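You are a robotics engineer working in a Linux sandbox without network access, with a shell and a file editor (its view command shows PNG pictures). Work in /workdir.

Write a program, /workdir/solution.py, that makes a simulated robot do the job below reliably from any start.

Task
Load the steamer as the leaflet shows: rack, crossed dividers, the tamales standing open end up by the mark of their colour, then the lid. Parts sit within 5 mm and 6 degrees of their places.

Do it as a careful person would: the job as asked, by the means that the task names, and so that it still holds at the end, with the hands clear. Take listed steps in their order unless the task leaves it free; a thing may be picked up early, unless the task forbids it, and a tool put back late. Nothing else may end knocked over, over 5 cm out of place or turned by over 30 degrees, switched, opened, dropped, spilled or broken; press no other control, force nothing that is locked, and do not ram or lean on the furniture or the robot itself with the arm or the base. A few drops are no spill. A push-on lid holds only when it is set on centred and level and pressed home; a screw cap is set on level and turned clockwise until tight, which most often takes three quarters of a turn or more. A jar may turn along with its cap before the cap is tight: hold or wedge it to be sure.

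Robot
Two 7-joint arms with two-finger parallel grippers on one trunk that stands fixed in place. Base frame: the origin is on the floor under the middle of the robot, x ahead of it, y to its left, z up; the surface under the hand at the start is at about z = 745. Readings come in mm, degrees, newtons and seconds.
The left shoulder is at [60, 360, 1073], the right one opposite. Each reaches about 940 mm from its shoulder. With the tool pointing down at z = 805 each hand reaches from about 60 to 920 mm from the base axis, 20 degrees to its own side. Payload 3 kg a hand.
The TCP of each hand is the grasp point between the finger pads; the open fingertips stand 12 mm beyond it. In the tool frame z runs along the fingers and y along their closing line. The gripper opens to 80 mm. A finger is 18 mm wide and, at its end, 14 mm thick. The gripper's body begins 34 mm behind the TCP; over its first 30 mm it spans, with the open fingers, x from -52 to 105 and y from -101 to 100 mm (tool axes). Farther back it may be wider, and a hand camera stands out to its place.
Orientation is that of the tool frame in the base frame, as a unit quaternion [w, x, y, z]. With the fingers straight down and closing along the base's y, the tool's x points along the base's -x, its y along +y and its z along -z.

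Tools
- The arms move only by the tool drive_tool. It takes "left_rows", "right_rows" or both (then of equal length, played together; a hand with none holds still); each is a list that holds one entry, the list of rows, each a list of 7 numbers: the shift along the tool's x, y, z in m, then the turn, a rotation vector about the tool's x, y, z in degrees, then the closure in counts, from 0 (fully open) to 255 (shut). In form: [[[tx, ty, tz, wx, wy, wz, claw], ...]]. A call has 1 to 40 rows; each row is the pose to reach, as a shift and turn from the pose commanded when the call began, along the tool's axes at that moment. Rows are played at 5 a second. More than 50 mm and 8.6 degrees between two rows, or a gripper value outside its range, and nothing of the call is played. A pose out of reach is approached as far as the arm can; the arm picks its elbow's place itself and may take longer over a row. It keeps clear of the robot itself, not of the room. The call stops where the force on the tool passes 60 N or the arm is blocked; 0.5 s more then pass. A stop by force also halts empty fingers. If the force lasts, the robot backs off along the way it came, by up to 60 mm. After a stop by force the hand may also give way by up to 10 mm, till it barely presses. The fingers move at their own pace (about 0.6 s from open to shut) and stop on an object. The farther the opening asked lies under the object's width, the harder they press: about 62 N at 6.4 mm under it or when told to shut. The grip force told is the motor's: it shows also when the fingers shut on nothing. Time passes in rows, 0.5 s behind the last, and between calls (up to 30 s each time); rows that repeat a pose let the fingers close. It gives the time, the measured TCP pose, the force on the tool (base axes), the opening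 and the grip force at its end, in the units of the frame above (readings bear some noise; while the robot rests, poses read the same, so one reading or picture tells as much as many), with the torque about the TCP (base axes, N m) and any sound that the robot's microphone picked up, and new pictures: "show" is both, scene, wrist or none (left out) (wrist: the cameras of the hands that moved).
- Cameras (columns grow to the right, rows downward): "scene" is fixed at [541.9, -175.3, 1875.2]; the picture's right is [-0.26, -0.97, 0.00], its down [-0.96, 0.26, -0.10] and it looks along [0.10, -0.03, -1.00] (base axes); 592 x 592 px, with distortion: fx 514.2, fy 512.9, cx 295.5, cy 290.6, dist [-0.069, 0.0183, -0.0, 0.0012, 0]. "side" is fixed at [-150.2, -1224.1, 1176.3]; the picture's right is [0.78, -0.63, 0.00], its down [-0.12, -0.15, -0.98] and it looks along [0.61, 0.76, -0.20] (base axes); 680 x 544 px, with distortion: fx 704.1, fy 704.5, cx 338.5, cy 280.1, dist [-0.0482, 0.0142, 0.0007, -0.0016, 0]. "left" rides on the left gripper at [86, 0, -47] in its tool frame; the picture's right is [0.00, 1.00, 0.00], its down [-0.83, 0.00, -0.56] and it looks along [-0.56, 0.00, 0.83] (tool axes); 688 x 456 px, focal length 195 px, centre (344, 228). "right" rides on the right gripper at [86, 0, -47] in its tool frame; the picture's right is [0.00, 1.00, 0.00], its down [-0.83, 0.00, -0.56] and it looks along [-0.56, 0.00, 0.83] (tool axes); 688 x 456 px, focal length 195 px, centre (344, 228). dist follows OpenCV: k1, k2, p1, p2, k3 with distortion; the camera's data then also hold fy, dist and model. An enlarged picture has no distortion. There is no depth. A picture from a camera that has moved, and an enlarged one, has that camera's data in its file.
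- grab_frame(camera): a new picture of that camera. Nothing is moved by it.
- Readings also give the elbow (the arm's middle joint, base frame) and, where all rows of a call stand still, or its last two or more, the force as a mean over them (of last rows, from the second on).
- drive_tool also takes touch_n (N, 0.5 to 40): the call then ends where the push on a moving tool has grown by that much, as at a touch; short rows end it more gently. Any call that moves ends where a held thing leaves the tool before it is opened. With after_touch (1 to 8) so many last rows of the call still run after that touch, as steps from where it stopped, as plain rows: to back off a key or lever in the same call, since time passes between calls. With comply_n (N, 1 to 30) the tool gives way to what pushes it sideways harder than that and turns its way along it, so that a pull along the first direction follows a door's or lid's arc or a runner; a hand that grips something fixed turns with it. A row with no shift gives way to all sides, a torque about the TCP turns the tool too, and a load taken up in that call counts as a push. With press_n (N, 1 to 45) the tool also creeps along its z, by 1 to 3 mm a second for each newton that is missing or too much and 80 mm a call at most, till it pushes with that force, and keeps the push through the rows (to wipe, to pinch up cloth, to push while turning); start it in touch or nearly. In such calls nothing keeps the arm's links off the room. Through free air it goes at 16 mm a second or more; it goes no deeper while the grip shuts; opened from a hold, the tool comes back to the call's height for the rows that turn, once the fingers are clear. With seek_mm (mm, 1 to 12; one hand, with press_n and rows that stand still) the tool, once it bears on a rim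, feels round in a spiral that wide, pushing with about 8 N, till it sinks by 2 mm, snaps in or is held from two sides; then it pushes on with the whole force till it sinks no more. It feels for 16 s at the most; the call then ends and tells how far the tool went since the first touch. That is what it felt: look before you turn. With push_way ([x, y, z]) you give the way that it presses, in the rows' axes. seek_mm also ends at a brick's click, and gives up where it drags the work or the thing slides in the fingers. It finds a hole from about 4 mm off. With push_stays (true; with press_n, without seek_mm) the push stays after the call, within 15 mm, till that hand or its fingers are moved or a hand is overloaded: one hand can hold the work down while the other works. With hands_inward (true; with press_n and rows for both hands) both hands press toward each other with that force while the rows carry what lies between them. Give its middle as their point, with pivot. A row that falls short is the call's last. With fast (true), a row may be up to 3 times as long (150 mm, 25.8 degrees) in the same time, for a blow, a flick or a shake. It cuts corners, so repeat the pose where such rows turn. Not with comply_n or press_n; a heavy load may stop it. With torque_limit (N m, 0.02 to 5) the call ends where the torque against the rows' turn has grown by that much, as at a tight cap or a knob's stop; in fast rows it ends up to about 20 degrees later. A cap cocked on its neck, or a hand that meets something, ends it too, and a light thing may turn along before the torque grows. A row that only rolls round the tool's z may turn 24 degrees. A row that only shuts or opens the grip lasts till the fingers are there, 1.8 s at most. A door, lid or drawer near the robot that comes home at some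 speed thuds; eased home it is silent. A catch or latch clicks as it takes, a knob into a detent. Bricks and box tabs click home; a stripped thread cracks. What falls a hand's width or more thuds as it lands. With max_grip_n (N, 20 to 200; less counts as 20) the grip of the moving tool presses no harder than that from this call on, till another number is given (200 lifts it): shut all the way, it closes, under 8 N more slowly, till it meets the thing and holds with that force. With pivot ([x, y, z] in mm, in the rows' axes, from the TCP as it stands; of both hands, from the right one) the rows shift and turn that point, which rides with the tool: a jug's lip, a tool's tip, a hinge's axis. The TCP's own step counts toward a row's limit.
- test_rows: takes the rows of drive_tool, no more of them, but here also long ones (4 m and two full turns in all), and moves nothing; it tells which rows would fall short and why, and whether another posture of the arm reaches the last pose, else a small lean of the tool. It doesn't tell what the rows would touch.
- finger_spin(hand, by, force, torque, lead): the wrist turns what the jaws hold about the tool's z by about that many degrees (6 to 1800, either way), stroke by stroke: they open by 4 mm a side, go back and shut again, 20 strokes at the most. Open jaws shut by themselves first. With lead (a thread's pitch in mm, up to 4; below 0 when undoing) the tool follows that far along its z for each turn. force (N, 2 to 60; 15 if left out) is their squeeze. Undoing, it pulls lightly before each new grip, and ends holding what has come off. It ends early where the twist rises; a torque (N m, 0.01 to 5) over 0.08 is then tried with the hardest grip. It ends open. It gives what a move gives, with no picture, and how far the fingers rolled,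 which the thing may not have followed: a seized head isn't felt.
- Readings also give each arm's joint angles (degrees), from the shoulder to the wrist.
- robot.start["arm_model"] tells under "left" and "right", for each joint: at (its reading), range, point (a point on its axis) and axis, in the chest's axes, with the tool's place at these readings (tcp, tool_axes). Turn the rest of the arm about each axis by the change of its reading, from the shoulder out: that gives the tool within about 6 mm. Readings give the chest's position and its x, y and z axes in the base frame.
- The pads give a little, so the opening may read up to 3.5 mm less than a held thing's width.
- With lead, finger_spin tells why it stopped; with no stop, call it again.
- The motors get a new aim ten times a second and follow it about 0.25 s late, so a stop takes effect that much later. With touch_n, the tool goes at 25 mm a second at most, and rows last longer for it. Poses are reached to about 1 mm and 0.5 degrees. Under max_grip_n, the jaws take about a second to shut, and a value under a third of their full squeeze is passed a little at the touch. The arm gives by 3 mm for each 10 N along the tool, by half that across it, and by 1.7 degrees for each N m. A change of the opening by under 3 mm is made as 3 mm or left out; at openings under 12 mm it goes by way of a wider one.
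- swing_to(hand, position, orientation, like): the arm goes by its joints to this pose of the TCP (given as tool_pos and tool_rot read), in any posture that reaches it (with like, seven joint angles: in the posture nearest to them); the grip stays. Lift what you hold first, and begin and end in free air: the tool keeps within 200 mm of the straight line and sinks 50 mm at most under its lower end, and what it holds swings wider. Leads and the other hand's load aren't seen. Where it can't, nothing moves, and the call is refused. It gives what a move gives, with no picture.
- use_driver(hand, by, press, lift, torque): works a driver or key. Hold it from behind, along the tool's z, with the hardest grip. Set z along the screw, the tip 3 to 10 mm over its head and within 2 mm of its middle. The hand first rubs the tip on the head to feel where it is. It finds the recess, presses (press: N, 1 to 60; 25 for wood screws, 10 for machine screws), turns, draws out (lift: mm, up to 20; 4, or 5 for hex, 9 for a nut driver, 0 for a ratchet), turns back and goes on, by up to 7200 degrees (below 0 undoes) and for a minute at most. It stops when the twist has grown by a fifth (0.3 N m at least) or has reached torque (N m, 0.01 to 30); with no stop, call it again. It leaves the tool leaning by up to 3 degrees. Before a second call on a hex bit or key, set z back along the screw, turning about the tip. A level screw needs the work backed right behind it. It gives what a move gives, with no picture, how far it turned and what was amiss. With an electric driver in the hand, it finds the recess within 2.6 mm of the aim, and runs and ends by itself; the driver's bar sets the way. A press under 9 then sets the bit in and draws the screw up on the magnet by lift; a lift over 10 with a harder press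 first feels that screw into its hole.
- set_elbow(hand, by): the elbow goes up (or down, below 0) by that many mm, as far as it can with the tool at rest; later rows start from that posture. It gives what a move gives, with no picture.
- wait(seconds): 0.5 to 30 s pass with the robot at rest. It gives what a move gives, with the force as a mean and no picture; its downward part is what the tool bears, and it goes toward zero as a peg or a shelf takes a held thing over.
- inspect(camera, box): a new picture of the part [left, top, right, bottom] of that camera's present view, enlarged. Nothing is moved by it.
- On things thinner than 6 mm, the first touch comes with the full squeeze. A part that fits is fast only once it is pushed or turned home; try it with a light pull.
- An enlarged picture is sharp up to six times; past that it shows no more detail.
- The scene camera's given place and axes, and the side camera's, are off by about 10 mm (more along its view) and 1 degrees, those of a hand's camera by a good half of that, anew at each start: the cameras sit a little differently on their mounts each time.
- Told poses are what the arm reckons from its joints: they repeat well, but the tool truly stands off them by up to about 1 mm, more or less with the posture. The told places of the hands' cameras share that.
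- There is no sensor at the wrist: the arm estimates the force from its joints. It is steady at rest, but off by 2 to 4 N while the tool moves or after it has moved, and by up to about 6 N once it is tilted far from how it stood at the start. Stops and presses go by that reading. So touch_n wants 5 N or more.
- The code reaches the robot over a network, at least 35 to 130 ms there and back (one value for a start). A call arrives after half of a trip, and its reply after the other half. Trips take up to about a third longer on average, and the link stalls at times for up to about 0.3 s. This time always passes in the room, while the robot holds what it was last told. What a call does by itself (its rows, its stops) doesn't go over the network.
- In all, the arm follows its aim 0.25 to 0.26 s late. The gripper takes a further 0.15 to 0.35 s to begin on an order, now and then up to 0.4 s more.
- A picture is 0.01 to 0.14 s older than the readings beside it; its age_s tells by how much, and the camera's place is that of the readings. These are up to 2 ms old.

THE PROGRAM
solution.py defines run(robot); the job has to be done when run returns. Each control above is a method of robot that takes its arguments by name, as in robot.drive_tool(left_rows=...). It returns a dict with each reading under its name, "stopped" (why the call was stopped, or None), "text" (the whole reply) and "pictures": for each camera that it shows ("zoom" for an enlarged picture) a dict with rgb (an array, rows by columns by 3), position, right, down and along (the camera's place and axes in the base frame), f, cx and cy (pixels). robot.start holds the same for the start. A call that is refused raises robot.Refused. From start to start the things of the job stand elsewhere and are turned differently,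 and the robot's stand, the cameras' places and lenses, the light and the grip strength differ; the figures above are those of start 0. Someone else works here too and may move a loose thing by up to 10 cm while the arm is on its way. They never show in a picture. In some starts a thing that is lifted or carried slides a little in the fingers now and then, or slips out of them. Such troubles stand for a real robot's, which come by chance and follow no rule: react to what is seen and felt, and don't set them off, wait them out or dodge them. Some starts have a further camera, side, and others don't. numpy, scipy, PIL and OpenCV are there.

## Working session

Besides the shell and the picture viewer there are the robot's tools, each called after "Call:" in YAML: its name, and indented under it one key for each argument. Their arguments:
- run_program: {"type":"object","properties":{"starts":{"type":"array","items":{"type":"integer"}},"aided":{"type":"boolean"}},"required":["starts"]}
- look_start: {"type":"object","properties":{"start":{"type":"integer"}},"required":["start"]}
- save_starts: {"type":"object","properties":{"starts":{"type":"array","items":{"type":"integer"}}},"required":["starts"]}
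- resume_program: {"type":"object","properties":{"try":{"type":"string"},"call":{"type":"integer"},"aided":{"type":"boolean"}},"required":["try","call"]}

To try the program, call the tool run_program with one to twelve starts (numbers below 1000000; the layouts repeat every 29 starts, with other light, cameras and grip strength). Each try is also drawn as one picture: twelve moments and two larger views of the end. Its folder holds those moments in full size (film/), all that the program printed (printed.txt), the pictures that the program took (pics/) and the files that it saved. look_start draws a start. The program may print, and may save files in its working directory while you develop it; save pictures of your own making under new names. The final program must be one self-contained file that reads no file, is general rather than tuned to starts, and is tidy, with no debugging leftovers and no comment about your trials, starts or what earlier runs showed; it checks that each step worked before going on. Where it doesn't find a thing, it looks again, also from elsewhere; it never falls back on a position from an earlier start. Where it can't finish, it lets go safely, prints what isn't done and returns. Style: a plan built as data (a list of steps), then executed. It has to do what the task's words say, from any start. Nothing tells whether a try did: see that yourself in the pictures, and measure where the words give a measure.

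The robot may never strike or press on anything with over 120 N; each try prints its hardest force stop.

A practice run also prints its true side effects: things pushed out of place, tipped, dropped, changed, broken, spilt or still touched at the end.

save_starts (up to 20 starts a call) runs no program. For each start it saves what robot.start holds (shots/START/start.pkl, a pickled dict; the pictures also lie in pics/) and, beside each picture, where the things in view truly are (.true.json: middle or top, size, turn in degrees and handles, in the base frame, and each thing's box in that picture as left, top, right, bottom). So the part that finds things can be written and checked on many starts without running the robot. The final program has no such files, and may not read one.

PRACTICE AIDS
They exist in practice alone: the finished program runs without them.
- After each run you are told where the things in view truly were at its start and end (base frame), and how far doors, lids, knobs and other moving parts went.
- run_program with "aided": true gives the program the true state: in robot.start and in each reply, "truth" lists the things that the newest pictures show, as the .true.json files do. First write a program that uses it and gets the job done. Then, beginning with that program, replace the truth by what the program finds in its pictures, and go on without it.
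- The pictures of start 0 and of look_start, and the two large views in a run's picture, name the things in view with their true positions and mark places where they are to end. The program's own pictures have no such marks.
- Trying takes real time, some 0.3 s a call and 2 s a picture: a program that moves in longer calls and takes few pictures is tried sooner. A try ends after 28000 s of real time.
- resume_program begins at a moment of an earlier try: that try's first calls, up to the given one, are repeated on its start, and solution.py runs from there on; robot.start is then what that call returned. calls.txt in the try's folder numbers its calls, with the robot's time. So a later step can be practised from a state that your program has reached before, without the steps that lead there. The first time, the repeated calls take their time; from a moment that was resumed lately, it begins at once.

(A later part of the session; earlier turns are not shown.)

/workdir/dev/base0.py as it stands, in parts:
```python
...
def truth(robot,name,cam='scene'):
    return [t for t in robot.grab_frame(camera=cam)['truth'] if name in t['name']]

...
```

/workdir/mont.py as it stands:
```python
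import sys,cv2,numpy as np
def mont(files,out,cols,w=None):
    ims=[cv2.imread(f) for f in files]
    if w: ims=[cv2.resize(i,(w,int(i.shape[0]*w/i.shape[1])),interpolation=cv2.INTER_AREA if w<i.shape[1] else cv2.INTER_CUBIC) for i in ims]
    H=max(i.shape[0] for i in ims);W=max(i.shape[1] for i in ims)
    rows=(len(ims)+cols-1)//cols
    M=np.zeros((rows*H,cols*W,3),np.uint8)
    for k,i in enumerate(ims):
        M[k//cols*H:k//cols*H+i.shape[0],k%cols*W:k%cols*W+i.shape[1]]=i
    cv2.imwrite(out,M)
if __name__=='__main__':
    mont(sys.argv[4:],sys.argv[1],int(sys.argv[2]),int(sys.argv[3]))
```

Call:
run_program:
  starts: [0,1,4,6,7,9,18,21,23,28]
  aided: true

```text
start 0: the program ran to its end; ended at 20 s after 20 calls; force stops 0; side effects: none; picture: runs/011_start0/film.png
truly, at the start (base frame, mm): steamer pot middle [795.0, -249.0, 829.0], turned -93.0 degrees; steamer rack middle [844.0, -35.0, 781.0], turned 1.0 degrees; lower divider middle [838.0, -134.0, 801.0], turned -3.0 degrees; upper divider middle [826.0, -399.0, 801.0], turned -3.0 degrees; green tamal middle [656.0, -655.0, 797.0], turned 2.0 degrees; green tamal middle [585.0, -436.0, 797.0], turned 61.0 degrees; green tamal middle [714.0, -18.0, 806.0], turned -93.0 degrees; red tamal middle [692.0, -507.0, 806.0], turned -93.0 degrees; red tamal middle [711.0, -85.0, 806.0], turned -93.0 degrees; red tamal middle [652.0, 52.0, 806.0], turned -93.0 degrees; pink tamal middle [695.0, -440.0, 806.0], turned -93.0 degrees; pink tamal middle [717.0, 49.0, 806.0], turned -93.0 degrees; pink tamal middle [649.0, -15.0, 806.0], turned -93.0 degrees; yellow tamal middle [689.0, -574.0, 806.0], turned -93.0 degrees; yellow tamal middle [626.0, -504.0, 806.0], turned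 -93.0 degrees; yellow tamal middle [645.0, -82.0, 806.0], turned -93.0 degrees
truly, at the end (base frame, mm): steamer pot middle [795.0, -249.0, 829.0], turned -93.0 degrees; steamer rack middle [844.0, -35.0, 781.0], turned 1.0 degrees; lower divider middle [838.0, -134.0, 801.0], turned -3.0 degrees; upper divider middle [826.0, -399.0, 801.0], turned -3.0 degrees; green tamal middle [656.0, -655.0, 797.0], turned 2.0 degrees; green tamal middle [585.0, -436.0, 797.0], turned 61.0 degrees; green tamal middle [714.0, -18.0, 806.0], turned -93.0 degrees; red tamal middle [692.0, -507.0, 806.0], turned -93.0 degrees; red tamal middle [711.0, -85.0, 806.0], turned -93.0 degrees; red tamal middle [652.0, 52.0, 806.0], turned -93.0 degrees; pink tamal middle [695.0, -440.0, 806.0], turned -93.0 degrees; pink tamal middle [717.0, 49.0, 806.0], turned -93.0 degrees; pink tamal middle [649.0, -15.0, 806.0], turned -93.0 degrees; yellow tamal middle [689.0, -574.0, 806.0], turned -93.0 degrees; yellow tamal middle [626.0, -504.0, 806.0], turned -93.0 degrees; yellow tamal middle [645.0, -82.0, 806.0], turned -93.0 degrees

start 1: the program ran to its end; ended at 20 s after 20 calls; force stops 0; side effects: none; picture: runs/011_start1/film.png
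truly, at the start (base frame, mm): steamer pot middle [741.0, -203.0, 832.0], turned 88.0 degrees; steamer rack middle [887.0, 56.0, 783.0], turned -95.0 degrees; lower divider middle [871.0, -67.0, 803.0], turned -5.0 degrees; upper divider middle [848.0, -333.0, 803.0], turned -5.0 degrees; green tamal middle [664.0, -525.0, 808.0], turned 92.0 degrees; green tamal middle [649.0, -362.0, 808.0], turned -95.0 degrees; green tamal middle [752.0, 55.0, 808.0], turned -95.0 degrees; red tamal middle [709.0, -435.0, 808.0], turned -95.0 degrees; red tamal middle [746.0, -12.0, 808.0], turned -95.0 degrees; red tamal middle [692.0, 129.0, 808.0], turned -95.0 degrees; pink tamal middle [715.0, -368.0, 808.0], turned -95.0 degrees; pink tamal middle [764.0, 221.0, 789.0], turned -71.0 degrees; pink tamal middle [686.0, 61.0, 808.0], turned -95.0 degrees; yellow tamal middle [715.0, -586.0, 799.0], turned -64.0 degrees; yellow tamal middle [643.0, -430.0, 808.0], turned -95.0 degrees; yellow tamal middle [680.0, -6.0, 808.0], turned -95.0 degrees
truly, at the end (base frame, mm): steamer pot middle [741.0, -203.0, 832.0], turned 88.0 degrees; steamer rack middle [887.0, 56.0, 783.0], turned -95.0 degrees; lower divider middle [871.0, -67.0, 803.0], turned -5.0 degrees; upper divider middle [848.0, -333.0, 803.0], turned -5.0 degrees; green tamal middle [664.0, -525.0, 808.0], turned 92.0 degrees; green tamal middle [649.0, -362.0, 808.0], turned -95.0 degrees; green tamal middle [752.0, 55.0, 808.0], turned -95.0 degrees; red tamal middle [709.0, -435.0, 808.0], turned -95.0 degrees; red tamal middle [746.0, -12.0, 808.0], turned -95.0 degrees; red tamal middle [692.0, 129.0, 808.0], turned -95.0 degrees; pink tamal middle [715.0, -368.0, 808.0], turned -95.0 degrees; pink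 tamal middle [764.0, 221.0, 789.0], turned -71.0 degrees; pink tamal middle [686.0, 61.0, 808.0], turned -95.0 degrees; yellow tamal middle [715.0, -586.0, 799.0], turned -64.0 degrees; yellow tamal middle [643.0, -430.0, 808.0], turned -95.0 degrees; yellow tamal middle [680.0, -6.0, 808.0], turned -95.0 degrees

start 4: the program ran to its end; ended at 22 s after 20 calls; force stops 0; side effects: none; picture: runs/011_start4/film.png
truly, at the start (base frame, mm): steamer pot middle [747.0, -141.0, 837.0], turned -98.0 degrees; steamer rack middle [870.0, 124.0, 789.0], turned -96.0 degrees; lower divider middle [852.0, 4.0, 809.0], turned -6.0 degrees; upper divider middle [824.0, -259.0, 809.0], turned -6.0 degrees; green tamal middle [633.0, -504.0, 805.0], turned -59.0 degrees; green tamal middle [627.0, -284.0, 814.0], turned -96.0 degrees; green tamal middle [737.0, 127.0, 814.0], turned -96.0 degrees; red tamal middle [684.0, -357.0, 814.0], turned -96.0 degrees; red tamal middle [730.0, 60.0, 814.0], turned -96.0 degrees; red tamal middle [679.0, 200.0, 814.0], turned -96.0 degrees; pink tamal middle [692.0, -291.0, 814.0], turned -96.0 degrees; pink tamal middle [770.0, 272.0, 805.0], turned 112.0 degrees; pink tamal middle [672.0, 134.0, 814.0], turned -96.0 degrees; yellow tamal middle [727.0, -515.0, 805.0], turned -155.0 degrees; yellow tamal middle [620.0, -350.0, 814.0], turned -96.0 degrees; yellow tamal middle [665.0, 67.0, 814.0], turned -96.0 degrees
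truly, at the end (base frame, mm): steamer pot middle [747.0, -141.0, 837.0], turned -98.0 degrees; steamer rack middle [870.0, 124.0, 789.0], turned -96.0 degrees; lower divider middle [852.0, 4.0, 809.0], turned -6.0 degrees; upper divider middle [824.0, -259.0, 809.0], turned -6.0 degrees; green tamal middle [633.0, -504.0, 805.0], turned -59.0 degrees; green tamal middle [627.0, -284.0, 814.0], turned -96.0 degrees; green tamal middle [737.0, 127.0, 814.0], turned -96.0 degrees; red tamal middle [684.0, -357.0, 814.0], turned -96.0 degrees; red tamal middle [730.0, 60.0, 814.0], turned -96.0 degrees; red tamal middle [679.0, 200.0, 814.0], turned -96.0 degrees; pink tamal middle [692.0, -291.0, 814.0], turned -96.0 degrees; pink tamal middle [770.0, 272.0, 805.0], turned 112.0 degrees; pink tamal middle [672.0, 134.0, 814.0], turned -96.0 degrees; yellow tamal middle [727.0, -515.0, 805.0], turned -155.0 degrees; yellow tamal middle [620.0, -350.0, 814.0], turned -96.0 degrees; yellow tamal middle [665.0, 67.0, 814.0], turned -96.0 degrees

start 6: the program ran to its end; ended at 20 s after 20 calls; force stops 0; side effects: none; picture: runs/011_start6/film.png
truly, at the start (base frame, mm): steamer pot middle [692.0, -63.0, 836.0], turned 85.0 degrees; steamer rack middle [851.0, 188.0, 784.0], turned -93.0 degrees; lower divider middle [839.0, 59.0, 806.0], turned -3.0 degrees; upper divider middle [823.0, -221.0, 806.0], turned -3.0 degrees; green tamal middle [608.0, -400.0, 811.0], turned -93.0 degrees; green tamal middle [616.0, -258.0, 811.0], turned -93.0 degrees; green tamal middle [709.0, 183.0, 811.0], turned -93.0 degrees; red tamal middle [681.0, -333.0, 811.0], turned -93.0 degrees; red tamal middle [705.0, 112.0, 811.0], turned -93.0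 degrees; red tamal middle [644.0, 257.0, 811.0], turned -93.0 degrees; pink tamal middle [685.0, -262.0, 811.0], turned -93.0 degrees; pink tamal middle [799.0, 299.0, 811.0], turned 165.0 degrees; pink tamal middle [640.0, 186.0, 811.0], turned -93.0 degrees; yellow tamal middle [677.0, -404.0, 811.0], turned -93.0 degrees; yellow tamal middle [612.0, -329.0, 811.0], turned -93.0 degrees; yellow tamal middle [636.0, 116.0, 811.0], turned -93.0 degrees
truly, at the end (base frame, mm): steamer pot middle [692.0, -63.0, 836.0], turned 85.0 degrees; steamer rack middle [851.0, 188.0, 784.0], turned -93.0 degrees; lower divider middle [839.0, 59.0, 806.0], turned -3.0 degrees; upper divider middle [823.0, -221.0, 806.0], turned -3.0 degrees; green tamal middle [608.0, -400.0, 811.0], turned -93.0 degrees; green tamal middle [616.0, -258.0, 811.0], turned -93.0 degrees; green tamal middle [709.0, 183.0, 811.0], turned -93.0 degrees; red tamal middle [681.0, -333.0, 811.0], turned -93.0 degrees; red tamal middle [705.0, 112.0, 811.0], turned -93.0 degrees; red tamal middle [644.0, 257.0, 811.0], turned -93.0 degrees; pink tamal middle [685.0, -262.0, 811.0], turned -93.0 degrees; pink tamal middle [799.0, 299.0, 811.0], turned 165.0 degrees; pink tamal middle [640.0, 186.0, 811.0], turned -93.0 degrees; yellow tamal middle [677.0, -404.0, 811.0], turned -93.0 degrees; yellow tamal middle [612.0, -329.0, 811.0], turned -93.0 degrees; yellow tamal middle [636.0, 116.0, 811.0], turned -93.0 degrees

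start 7: the program ran to its end; ended at 22 s after 20 calls; force stops 0; side effects: none; picture: runs/011_start7/film.png
truly, at the start (base frame, mm): steamer pot middle [773.0, -39.0, 828.0], turned -90.0 degrees; steamer rack middle [852.0, 235.0, 776.0], turned -90.0 degrees; lower divider middle [847.0, 104.0, 798.0], turned 0.0 degrees; upper divider middle [849.0, -182.0, 798.0], turned 0.0 degrees; green tamal middle [672.0, -401.0, 803.0], turned 136.0 degrees; green tamal middle [642.0, -229.0, 803.0], turned -90.0 degrees; green tamal middle [709.0, 222.0, 803.0], turned -90.0 degrees; red tamal middle [712.0, -301.0, 803.0], turned -90.0 degrees; red tamal middle [710.0, 150.0, 803.0], turned -90.0 degrees; red tamal middle [639.0, 293.0, 803.0], turned -90.0 degrees; pink tamal middle [712.0, -229.0, 803.0], turned -90.0 degrees; pink tamal middle [707.0, 334.0, 803.0], turned -178.0 degrees; pink tamal middle [639.0, 221.0, 803.0], turned -90.0 degrees; yellow tamal middle [766.0, -425.0, 803.0], turned -106.0 degrees; yellow tamal middle [642.0, -301.0, 803.0], turned -90.0 degrees; yellow tamal middle [640.0, 150.0, 803.0], turned -90.0 degrees
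truly, at the end (base frame, mm): steamer pot middle [773.0, -39.0, 828.0], turned -90.0 degrees; steamer rack middle [852.0, 235.0, 776.0], turned -90.0 degrees; lower divider middle [847.0, 104.0, 798.0], turned 0.0 degrees; upper divider middle [849.0, -182.0, 798.0], turned 0.0 degrees; green tamal middle [672.0, -401.0, 803.0], turned 136.0 degrees; green tamal middle [642.0, -229.0, 803.0], turned -90.0 degrees; green tamal middle [709.0, 222.0, 803.0], turned -90.0 degrees; red tamal middle [712.0, -301.0, 803.0], turned -90.0 degrees; red tamal middle [710.0, 150.0, 803.0], turned -90.0 degrees; red tamal middle [639.0, 293.0, 803.0], turned -90.0 degrees; pink tamal middle [712.0, -229.0, 803.0], turned -90.0 degrees; pink tamal middle [707.0, 334.0, 803.0], turned -178.0 degrees; pink tamal middle [639.0, 221.0, 803.0], turned -90.0 degrees; yellow tamal middle [766.0, -425.0, 803.0], turned -106.0 degrees; yellow tamal middle [642.0, -301.0, 803.0], turned -90.0 degrees; yellow tamal middle [640.0, 150.0, 803.0], turned -90.0 degrees

start 9: the program ran to its end; ended at 22 s after 20 calls; force stops 0; side effects: none; picture: runs/011_start9/film.png
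truly, at the start (base frame, mm): steamer pot middle [780.0, -277.0, 832.0], turned 71.0 degrees; steamer rack middle [835.0, -5.0, 781.0], turned -95.0 degrees; lower divider middle [819.0, -132.0, 803.0], turned -5.0 degrees; upper divider middle [794.0, -408.0, 803.0], turned -5.0 degrees; green tamal middle [598.0, -611.0, 808.0], turned 2.0 degrees; green tamal middle [588.0, -438.0, 808.0], turned -95.0 degrees; green tamal middle [695.0, -6.0, 808.0], turned -95.0 degrees; red tamal middle [650.0, -514.0, 808.0], turned -95.0 degrees; red tamal middle [689.0, -76.0, 808.0], turned -95.0 degrees; red tamal middle [633.0, 70.0, 808.0], turned -95.0 degrees; pink tamal middle [656.0, -444.0, 808.0], turned -95.0 degrees; pink tamal middle [782.0, 100.0, 808.0], turned -11.0 degrees; pink tamal middle [627.0, 0.0, 808.0], turned -95.0 degrees; yellow tamal middle [644.0, -584.0, 808.0], turned -95.0 degrees; yellow tamal middle [582.0, -508.0, 808.0], turned -95.0 degrees; yellow tamal middle [621.0, -70.0, 808.0], turned -95.0 degrees
truly, at the end (base frame, mm): steamer pot middle [780.0, -277.0, 832.0], turned 71.0 degrees; steamer rack middle [835.0, -5.0, 781.0], turned -95.0 degrees; lower divider middle [819.0, -132.0, 803.0], turned -5.0 degrees; upper divider middle [794.0, -408.0, 803.0], turned -5.0 degrees; green tamal middle [598.0, -611.0, 808.0], turned 2.0 degrees; green tamal middle [588.0, -438.0, 808.0], turned -95.0 degrees; green tamal middle [695.0, -6.0, 808.0], turned -95.0 degrees; red tamal middle [650.0, -514.0, 808.0], turned -95.0 degrees; red tamal middle [689.0, -76.0, 808.0], turned -95.0 degrees; red tamal middle [633.0, 70.0, 808.0], turned -95.0 degrees; pink tamal middle [656.0, -444.0, 808.0], turned -95.0 degrees; pink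 tamal middle [782.0, 100.0, 808.0], turned -11.0 degrees; pink tamal middle [627.0, 0.0, 808.0], turned -95.0 degrees; yellow tamal middle [644.0, -584.0, 808.0], turned -95.0 degrees; yellow tamal middle [582.0, -508.0, 808.0], turned -95.0 degrees; yellow tamal middle [621.0, -70.0, 808.0], turned -95.0 degrees

start 18: the program ran to its end; ended at 21 s after 20 calls; force stops 0; side effects: none; picture: runs/011_start18/film.png
truly, at the start (base frame, mm): steamer pot middle [742.0, -76.0, 844.0], turned -87.0 degrees; steamer rack middle [836.0, 207.0, 792.0], turned -85.0 degrees; lower divider middle [842.0, 76.0, 814.0], turned 5.0 degrees; upper divider middle [865.0, -206.0, 814.0], turned 5.0 degrees; green tamal middle [726.0, -488.0, 809.0], turned 84.0 degrees; green tamal middle [662.0, -272.0, 819.0], turned -85.0 degrees; green tamal middle [695.0, 182.0, 819.0], turned -85.0 degrees; red tamal middle [738.0, -338.0, 819.0], turned -85.0 degrees; red tamal middle [701.0, 111.0, 819.0], turned -85.0 degrees; red tamal middle [620.0, 248.0, 819.0], turned -85.0 degrees; pink tamal middle [732.0, -267.0, 819.0], turned -85.0 degrees; pink tamal middle [713.0, 345.0, 809.0], turned -129.0 degrees; pink tamal middle [626.0, 177.0, 819.0], turned -85.0 degrees; yellow tamal middle [840.0, -449.0, 819.0], turned 0.0 degrees; yellow tamal middle [668.0, -344.0, 819.0], turned -85.0 degrees; yellow tamal middle [632.0, 105.0, 819.0], turned -85.0 degrees
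truly, at the end (base frame, mm): steamer pot middle [742.0, -76.0, 844.0], turned -87.0 degrees; steamer rack middle [836.0, 207.0, 792.0], turned -85.0 degrees; lower divider middle [842.0, 76.0, 814.0], turned 5.0 degrees; upper divider middle [865.0, -206.0, 814.0], turned 5.0 degrees; green tamal middle [726.0, -488.0, 809.0], turned 84.0 degrees; green tamal middle [662.0, -272.0, 819.0], turned -85.0 degrees; green tamal middle [695.0, 182.0, 819.0], turned -85.0 degrees; red tamal middle [738.0, -338.0, 819.0], turned -85.0 degrees; red tamal middle [701.0, 111.0, 819.0], turned -85.0 degrees; red tamal middle [620.0, 248.0, 819.0], turned -85.0 degrees; pink tamal middle [732.0, -267.0, 819.0], turned -85.0 degrees; pink tamal middle [713.0, 345.0, 809.0], turned -129.0 degrees; pink tamal middle [626.0, 177.0, 819.0], turned -85.0 degrees; yellow tamal middle [840.0, -449.0, 819.0], turned 0.0 degrees; yellow tamal middle [668.0, -344.0, 819.0], turned -85.0 degrees; yellow tamal middle [632.0, 105.0, 819.0], turned -85.0 degrees

start 21: the program ran to its end; ended at 21 s after 20 calls; force stops 0; side effects: none; picture: runs/011_start21/film.png
truly, at the start (base frame, mm): steamer pot middle [753.0, -180.0, 828.0], turned -91.0 degrees; steamer rack middle [832.0, 73.0, 780.0], turned -91.0 degrees; lower divider middle [825.0, -48.0, 800.0], turned -1.0 degrees; upper divider middle [820.0, -311.0, 800.0], turned -1.0 degrees; green tamal middle [624.0, -486.0, 805.0], turned -91.0 degrees; green tamal middle [627.0, -353.0, 805.0], turned -91.0 degrees; green tamal middle [700.0, 64.0, 805.0], turned -91.0 degrees; red tamal middle [690.0, -421.0, 805.0], turned -91.0 degrees; red tamal middle [698.0, -3.0, 805.0], turned -91.0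 degrees; red tamal middle [592.0, 128.0, 796.0], turned -91.0 degrees; pink tamal middle [691.0, -354.0, 805.0], turned -91.0 degrees; pink tamal middle [701.0, 130.0, 805.0], turned -91.0 degrees; pink tamal middle [635.0, 65.0, 805.0], turned -91.0 degrees; yellow tamal middle [689.0, -487.0, 805.0], turned -91.0 degrees; yellow tamal middle [625.0, -419.0, 805.0], turned -91.0 degrees; yellow tamal middle [634.0, -2.0, 805.0], turned -91.0 degrees
truly, at the end (base frame, mm): steamer pot middle [753.0, -180.0, 828.0], turned -91.0 degrees; steamer rack middle [832.0, 73.0, 780.0], turned -91.0 degrees; lower divider middle [825.0, -48.0, 800.0], turned -1.0 degrees; upper divider middle [820.0, -311.0, 800.0], turned -1.0 degrees; green tamal middle [624.0, -486.0, 805.0], turned -91.0 degrees; green tamal middle [627.0, -353.0, 805.0], turned -91.0 degrees; green tamal middle [700.0, 64.0, 805.0], turned -91.0 degrees; red tamal middle [690.0, -421.0, 805.0], turned -91.0 degrees; red tamal middle [698.0, -3.0, 805.0], turned -91.0 degrees; red tamal middle [592.0, 128.0, 796.0], turned -91.0 degrees; pink tamal middle [691.0, -354.0, 805.0], turned -91.0 degrees; pink tamal middle [701.0, 130.0, 805.0], turned -91.0 degrees; pink tamal middle [635.0, 65.0, 805.0], turned -91.0 degrees; yellow tamal middle [689.0, -487.0, 805.0], turned -91.0 degrees; yellow tamal middle [625.0, -419.0, 805.0], turned -91.0 degrees; yellow tamal middle [634.0, -2.0, 805.0], turned -91.0 degrees

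start 23: the program ran to its end; ended at 20 s after 20 calls; force stops 0; side effects: none; picture: runs/011_start23/film.png
truly, at the start (base frame, mm): steamer pot middle [812.0, -148.0, 829.0], turned 92.0 degrees; steamer rack middle [833.0, 102.0, 779.0], turned -94.0 degrees; lower divider middle [820.0, -24.0, 800.0], turned -4.0 degrees; upper divider middle [802.0, -298.0, 800.0], turned -4.0 degrees; green tamal middle [593.0, -522.0, 805.0], turned -16.0 degrees; green tamal middle [598.0, -333.0, 805.0], turned -94.0 degrees; green tamal middle [695.0, 99.0, 805.0], turned -94.0 degrees; red tamal middle [661.0, -406.0, 805.0], turned -94.0 degrees; red tamal middle [690.0, 29.0, 805.0], turned -94.0 degrees; red tamal middle [632.0, 173.0, 805.0], turned -94.0 degrees; pink tamal middle [666.0, -337.0, 805.0], turned -94.0 degrees; pink tamal middle [752.0, 238.0, 795.0], turned -72.0 degrees; pink tamal middle [627.0, 103.0, 805.0], turned -94.0 degrees; yellow tamal middle [657.0, -476.0, 805.0], turned -94.0 degrees; yellow tamal middle [594.0, -402.0, 805.0], turned -94.0 degrees; yellow tamal middle [623.0, 34.0, 805.0], turned -94.0 degrees
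truly, at the end (base frame, mm): steamer pot middle [812.0, -148.0, 829.0], turned 92.0 degrees; steamer rack middle [833.0, 102.0, 779.0], turned -94.0 degrees; lower divider middle [820.0, -24.0, 800.0], turned -4.0 degrees; upper divider middle [802.0, -298.0, 800.0], turned -4.0 degrees; green tamal middle [593.0, -522.0, 805.0], turned -16.0 degrees; green tamal middle [598.0, -333.0, 805.0], turned -94.0 degrees; green tamal middle [695.0, 99.0, 805.0], turned -94.0 degrees; red tamal middle [661.0, -406.0, 805.0], turned -94.0 degrees; red tamal middle [690.0, 29.0, 805.0], turned -94.0 degrees; red tamal middle [632.0, 173.0, 805.0], turned -94.0 degrees; pink tamal middle [666.0, -337.0, 805.0], turned -94.0 degrees; pink tamal middle [752.0, 238.0, 795.0], turned -72.0 degrees; pink tamal middle [627.0, 103.0, 805.0], turned -94.0 degrees; yellow tamal middle [657.0, -476.0, 805.0], turned -94.0 degrees; yellow tamal middle [594.0, -402.0, 805.0], turned -94.0 degrees; yellow tamal middle [623.0, 34.0, 805.0], turned -94.0 degrees

start 28: the program ran to its end; ended at 21 s after 20 calls; force stops 0; side effects: none; picture: runs/011_start28/film.png
truly, at the start (base frame, mm): steamer pot middle [735.0, -138.0, 822.0], turned -97.0 degrees; steamer rack middle [839.0, 110.0, 773.0], turned -97.0 degrees; lower divider middle [820.0, -12.0, 793.0], turned -7.0 degrees; upper divider middle [789.0, -277.0, 793.0], turned -7.0 degrees; green tamal middle [594.0, -518.0, 789.0], turned 178.0 degrees; green tamal middle [590.0, -300.0, 798.0], turned -97.0 degrees; green tamal middle [704.0, 114.0, 798.0], turned -97.0 degrees; red tamal middle [647.0, -375.0, 798.0], turned -97.0 degrees; red tamal middle [697.0, 47.0, 798.0], turned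 -97.0 degrees; red tamal middle [647.0, 189.0, 798.0], turned -97.0 degrees; pink tamal middle [655.0, -308.0, 798.0], turned -97.0 degrees; pink tamal middle [794.0, 269.0, 774.0], turned -68.0 degrees; pink tamal middle [639.0, 121.0, 798.0], turned -97.0 degrees; yellow tamal middle [671.0, -536.0, 789.0], turned -135.0 degrees; yellow tamal middle [582.0, -368.0, 798.0], turned -97.0 degrees; yellow tamal middle [631.0, 54.0, 798.0], turned -97.0 degrees
truly, at the end (base frame, mm): steamer pot middle [735.0, -138.0, 822.0], turned -97.0 degrees; steamer rack middle [839.0, 110.0, 773.0], turned -97.0 degrees; lower divider middle [820.0, -12.0, 793.0], turned -7.0 degrees; upper divider middle [789.0, -277.0, 793.0], turned -7.0 degrees; green tamal middle [594.0, -518.0, 789.0], turned 178.0 degrees; green tamal middle [590.0, -300.0, 798.0], turned -97.0 degrees; green tamal middle [704.0, 114.0, 798.0], turned -97.0 degrees; red tamal middle [647.0, -375.0, 798.0], turned -97.0 degrees; red tamal middle [697.0, 47.0, 798.0], turned -97.0 degrees; red tamal middle [647.0, 189.0, 798.0], turned -97.0 degrees; pink tamal middle [655.0, -308.0, 798.0], turned -97.0 degrees; pink tamal middle [794.0, 269.0, 774.0], turned -68.0 degrees; pink tamal middle [639.0, 121.0, 798.0], turned -97.0 degrees; yellow tamal middle [671.0, -536.0, 789.0], turned -135.0 degrees; yellow tamal middle [582.0, -368.0, 798.0], turned -97.0 degrees; yellow tamal middle [631.0, 54.0, 798.0], turned -97.0 degrees
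```

```bash
cd /workdir; ls; ls runs | tail -30; cat src/10_geometry.py; cat dev/base0.py; cat dev/s1.py
```

```text
dev
mont.py
pics
runs
shots
solution.py
src
start0
v
003_start0
004_start1
005_start1
005_start18
005_start24
006_start0
007_start0
008_start0
009_start0
010_start0
011_start0
011_start1
011_start18
011_start21
011_start23
011_start28
011_start4
011_start6
011_start7
011_start9


# ---------------------------------------------------------------------------
# Poses: 4 x 4 matrices, in mm and degrees
# ---------------------------------------------------------------------------

def shift(x=0.0, y=0.0, z=0.0):
    pose = np.eye(4)
    pose[:3, 3] = x, y, z
    return pose


def turn(x=0.0, y=0.0, z=0.0):
    """The turn by a rotation vector."""
    pose = np.eye(4)
    pose[:3, :3] = cv2.Rodrigues(np.radians([x, y, z]))[0]
    return pose


def turn_of(pose):
    return Rotation.from_matrix(pose[:3, :3]).as_rotvec(degrees=True)


def place_of(pose):
    return pose[:3, 3]


def heading(vector):
    return np.degrees(np.arctan2(vector[1], vector[0]))


def lean_of(pose):
    """The angle between a pose's z axis and the vertical."""
    return np.degrees(np.arccos(np.clip(pose[2, 2], -1, 1)))


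def moved_to(pose, place):
    return shift(*(np.asarray(place) - place_of(pose))) @ pose


def apply(pose, points):
    return np.asarray(points, float) @ pose[:3, :3].T + pose[:3, 3]


def unit(vectors):
    return vectors / np.maximum(norm(vectors, axis=-1, keepdims=True), 1e-9)


def wrapped(angle, middle=0.0):
    return (angle - middle + 180) % 360 - 180 + middle


def ring(radius, z, angles):
    """Points on level circles about the z axis."""
    angles = np.radians(angles)
    return np.stack(np.broadcast_arrays(radius * np.cos(angles), radius * np.sin(angles), z), -1)


DOWN = turn(y=180)


def tool_pose(place, yaw, tilt=0.0):
    """Fingers down, then tilted about their closing line; above 0 the camera's side rises."""
    return shift(*place) @ turn(z=yaw) @ DOWN @ turn(y=tilt)
import numpy as np, cv2, pickle, time
from scipy.spatial.transform import Rotation as Rot
def quat(q): return Rot.from_quat([q[1],q[2],q[3],q[0]]).as_matrix()
def Rz(a): return Rot.from_euler('z',a,degrees=True).as_matrix()
def Ry(a): return Rot.from_euler('y',a,degrees=True).as_matrix()
def Rx(a): return Rot.from_euler('x',a,degrees=True).as_matrix()
DOWN=np.diag([-1.,1,-1])
def att(yaw,tilt=0): return Rz(yaw)@DOWN@Ry(tilt)   # tilt>0: fingers swing toward camera side
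def proj(p,X):
    d=np.array(X,float)-p['position']
    x,y=d@p['right']/(d@p['along']),d@p['down']/(d@p['along'])
    k=p.get('dist',[0]*5); r=x*x+y*y; s=1+k[0]*r+k[1]*r*r
    return p['cx']+p['f']*x*s,p['cy']+p['f']*y*s
class Arm:
    def __init__(s,robot,side):
        s.robot=robot;s.side=side;s.claw=(80-robot.start[side+'_gripper_width'])/80*255 if robot.start[side+'_finger_force']<5 else 255
        s.claw=float(np.clip(s.claw,0,255));s.read(robot.start);s.sync()
    def read(s,r):
        s.r=r;s.mp=np.array(r[s.side+'_tool_pos']);s.mR=quat(r[s.side+'_tool_rot']);s.F=np.array(r[s.side+'_wrist_force']);s.w=r[s.side+'_gripper_width'];s.q=r[s.side+'_joint angles'];s.gf=r[s.side+'_finger_force']
    def sync(s): s.p=s.mp.copy();s.R=s.mR.copy()
    def show(s,tag=''):
        print(tag,s.side,'t',s.r['time_s'],'p',s.mp,'err',np.round(s.mp-s.p,1),np.round(Rot.from_matrix(s.mR@s.R.T).as_rotvec(degrees=True),2),'F',s.F,'w',s.w,s.gf,'q',np.round(s.q).astype(int),[l[:70] for l in s.r['text'].split('\n') if not l.startswith(('left_','right_','chest','time_s','truth')) and 'joints allow' not in l and 'stops so' not in l])
    def move(s,p=None,R=None,width=None,step=45,hold=0,tag='',**kw):
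        p=s.p if p is None else np.array(p,float);R=s.R if R is None else R
        if width is not None: s.claw=(80-width)/80*255
        w=Rot.from_matrix(s.R.T@R).as_rotvec(degrees=True)
        n=int(max(1,np.ceil(1.5*np.linalg.norm(p-s.p)/step),np.ceil(1.5*np.linalg.norm(w)/8.3)))
        u=np.arange(1,n+1)/n;u=list(u*u*(3-2*u))+[1]*hold
        P=[(s.p+(p-s.p)*a,s.R@Rot.from_rotvec(w*a,degrees=True).as_matrix()) for a in u]
        for i in range(0,len(P),40):
            rows=[[*(s.R.T@(a-s.p)/1000),*Rot.from_matrix(s.R.T@b).as_rotvec(degrees=True),s.claw] for a,b in P[i:i+40]]
            r=s.robot.drive_tool(**{s.side+'_rows':[[[float(x) for x in row] for row in rows]]},**kw)
            s.read(r);s.p,s.R=P[i:i+40][-1]
            if r['stopped']: s.show(tag or 'STOP');s.p=s.mp.copy();return r
        if tag: s.show(tag)
        if np.linalg.norm(s.F)<8:
            s.p=s.p+0.4*(s.mp-s.p);s.R=Rot.from_rotvec(0.3*Rot.from_matrix(s.mR@s.R.T).as_rotvec()).as_matrix()@s.R
        return r
    def up(s,dz,**kw): return s.move(s.p+[0,0,dz],**kw)
LOG=[]
def snap(robot,cam,name,box=None,arm=None):
    r=robot.inspect(camera=cam,box=[int(b) for b in box]) if box is not None else robot.grab_frame(camera=cam)
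    p=dict(r['pictures']['zoom' if box is not None else cam]);p['truth']=r.get('truth');p['cam']=cam
    if arm: p['tool']=(arm.mp,arm.mR,arm.w)
    pickle.dump(p,open(name+'.pkl','wb'));cv2.imwrite(name+'.png',p['rgb'][...,::-1]);return p
def zoom_at(robot,cam,X,h,name):
    u,v=proj(robot.grab_frame(camera=cam)['pictures'][cam] if cam not in robot.start.get('pictures',{}) or cam in('left','right') else robot.start['pictures'][cam],X)
    return snap(robot,cam,name,[u-h,v-h,u+h,v+h])
def truth(robot,name,cam='scene'):
    return [t for t in robot.grab_frame(camera=cam)['truth'] if name in t['name']]

def T(robot,n,cam='scene'):
    tt=truth(robot,n,cam);print('   TRUTH',[(t['name'][:9],[int(x) for x in t['centre']],int(t['yaw']),t['tilt'],[int(x) for x in t['foot_top_z']]) for t in tt]);return tt
def run(robot):
    R=Arm(robot,'right');L=Arm(robot,'left')
    D=sorted([t for t in robot.start['truth'] if 'divider' in t['name']],key=lambda t:t['name'])
    lo,up=[np.array(t['centre']) for t in D]
    O=(lo+up)/2;O[2]=D[0]['foot_top_z'][0];v=(lo-up);k=np.linalg.norm(v)/265.4;v/=np.linalg.norm(v);u=np.cross(v,[0,0,1]);B=np.stack([u,v,[0,0,1]],1)
    O=O-66*k*u
    pickle.dump(robot.start['truth'],open('truth.pkl','wb'))
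    for A,sg,park in ((L,1,[360,330,1100]),(R,-1,[330,-480,1060])):
        if sg==1: R.move([420,-480,1080])
        for i,(x,y,z) in enumerate([(-250,250,310),(-110,230,270),(-230,90,270)]):
            p=O+B@[x,y*sg,z]
            A.move(p,att(0))
            snap(robot,A.side,f'{A.side}{i}',arm=A)
            if i==0: snap(robot,A.side,f'{A.side}f',[204,228,484,414],arm=A)
        A.move(park,att(0))
    p=snap(robot,'scene','scene')
    for i,y in enumerate((240,-240)):
        c=np.array(proj(p,O+B@[-20,y,40]));h=np.linalg.norm(np.array(proj(p,O+B@[-20,y+270,40]))-c)
        snap(robot,'scene',f'tile{i}',[*np.maximum(c-h,0),*np.minimum(c+h,591)])
```

View /workdir/start0/pics/000_scene.png

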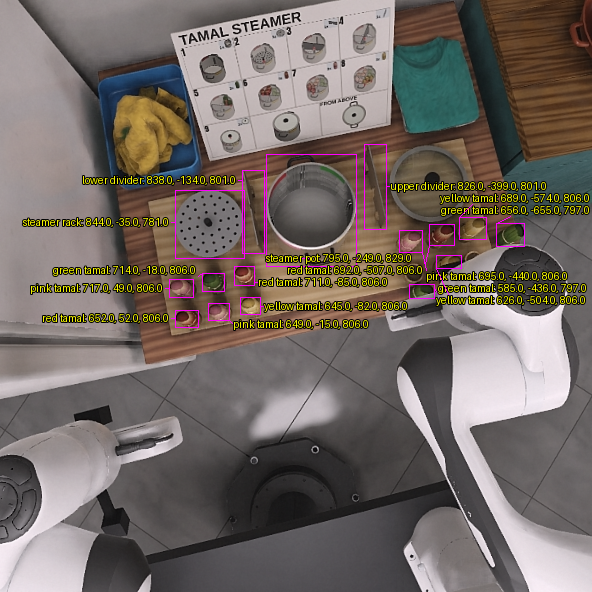

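```bash
cd /workdir; ls runs/011_start0; d=runs/011_start0; python3 mont.py v/a.png 2 688 $d/left0.png $d/right0.png $d/left1.png $d/right1.png $d/left2.png $d/right2.png; d=runs/011_start18;python3 mont.py v/b.png 3 592 $d/scene.png $d/tile0.png $d/tile1.png runs/011_start0/scene.png runs/011_start0/tile0.png runs/011_start0/tile1.png; python3 -c "
import pickle
for t in pickle.load(open('runs/011_start0/truth.pkl','rb')): print(t)"
```

```text
calls.txt
film
film.png
left0.pkl
left0.png
left1.pkl
left1.png
left2.pkl
left2.png
leftf.pkl
leftf.png
pics
printed.txt
right0.pkl
right0.png
right1.pkl
right1.png
right2.pkl
right2.png
rightf.pkl
rightf.png
scene.pkl
scene.png
solution.py
tile0.pkl
tile0.png
tile1.pkl
tile1.png
truth.pkl
{'name': 'steamer pot', 'centre': [795.0, -249.0, 829.0], 'size': [171.0, 233.0, 150.0], 'yaw': -93.0, 'tilt': 0, 'foot_top_z': [755.0, 904.0]}
{'name': 'steamer rack', 'centre': [844.0, -35.0, 781.0], 'size': [150.0, 150.0, 52.0], 'yaw': 1.0, 'tilt': 0, 'foot_top_z': [755.0, 807.0]}
{'name': 'lower divider', 'centre': [838.0, -134.0, 801.0], 'size': [162.0, 2.0, 93.0], 'yaw': -3.0, 'tilt': 2, 'foot_top_z': [755.0, 848.0]}
{'name': 'upper divider', 'centre': [826.0, -399.0, 801.0], 'size': [162.0, 2.0, 93.0], 'yaw': -3.0, 'tilt': 2, 'foot_top_z': [755.0, 848.0]}
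{'name': 'green tamal', 'centre': [656.0, -655.0, 797.0], 'size': [33.0, 33.0, 103.0], 'yaw': 2.0, 'tilt': 0, 'foot_top_z': [745.0, 848.0]}
{'name': 'green tamal', 'centre': [585.0, -436.0, 797.0], 'size': [33.0, 33.0, 103.0], 'yaw': 61.0, 'tilt': 0, 'foot_top_z': [745.0, 848.0]}
{'name': 'green tamal', 'centre': [714.0, -18.0, 806.0], 'size': [33.0, 33.0, 103.0], 'yaw': -93.0, 'tilt': 0, 'foot_top_z': [755.0, 858.0]}
{'name': 'red tamal', 'centre': [692.0, -507.0, 806.0], 'size': [33.0, 33.0, 103.0], 'yaw': -93.0, 'tilt': 0, 'foot_top_z': [755.0, 858.0]}
{'name': 'red tamal', 'centre': [711.0, -85.0, 806.0], 'size': [33.0, 33.0, 103.0], 'yaw': -93.0, 'tilt': 0, 'foot_top_z': [755.0, 858.0]}
{'name': 'red tamal', 'centre': [652.0, 52.0, 806.0], 'size': [33.0, 33.0, 103.0], 'yaw': -93.0, 'tilt': 0, 'foot_top_z': [755.0, 858.0]}
{'name': 'pink tamal', 'centre': [695.0, -440.0, 806.0], 'size': [33.0, 33.0, 103.0], 'yaw': -93.0, 'tilt': 0, 'foot_top_z': [755.0, 858.0]}
{'name': 'pink tamal', 'centre': [717.0, 49.0, 806.0], 'size': [33.0, 33.0, 103.0], 'yaw': -93.0, 'tilt': 0, 'foot_top_z': [755.0, 858.0]}
{'name': 'pink tamal', 'centre': [649.0, -15.0, 806.0], 'size': [33.0, 33.0, 103.0], 'yaw': -93.0, 'tilt': 0, 'foot_top_z': [755.0, 858.0]}
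{'name': 'yellow tamal', 'centre': [689.0, -574.0, 806.0], 'size': [33.0, 33.0, 103.0], 'yaw': -93.0, 'tilt': 0, 'foot_top_z': [755.0, 858.0]}
{'name': 'yellow tamal', 'centre': [626.0, -504.0, 806.0], 'size': [33.0, 33.0, 103.0], 'yaw': -93.0, 'tilt': 0, 'foot_top_z': [755.0, 858.0]}
{'name': 'yellow tamal', 'centre': [645.0, -82.0, 806.0], 'size': [33.0, 33.0, 103.0], 'yaw': -93.0, 'tilt': 0, 'foot_top_z': [755.0, 858.0]}
```

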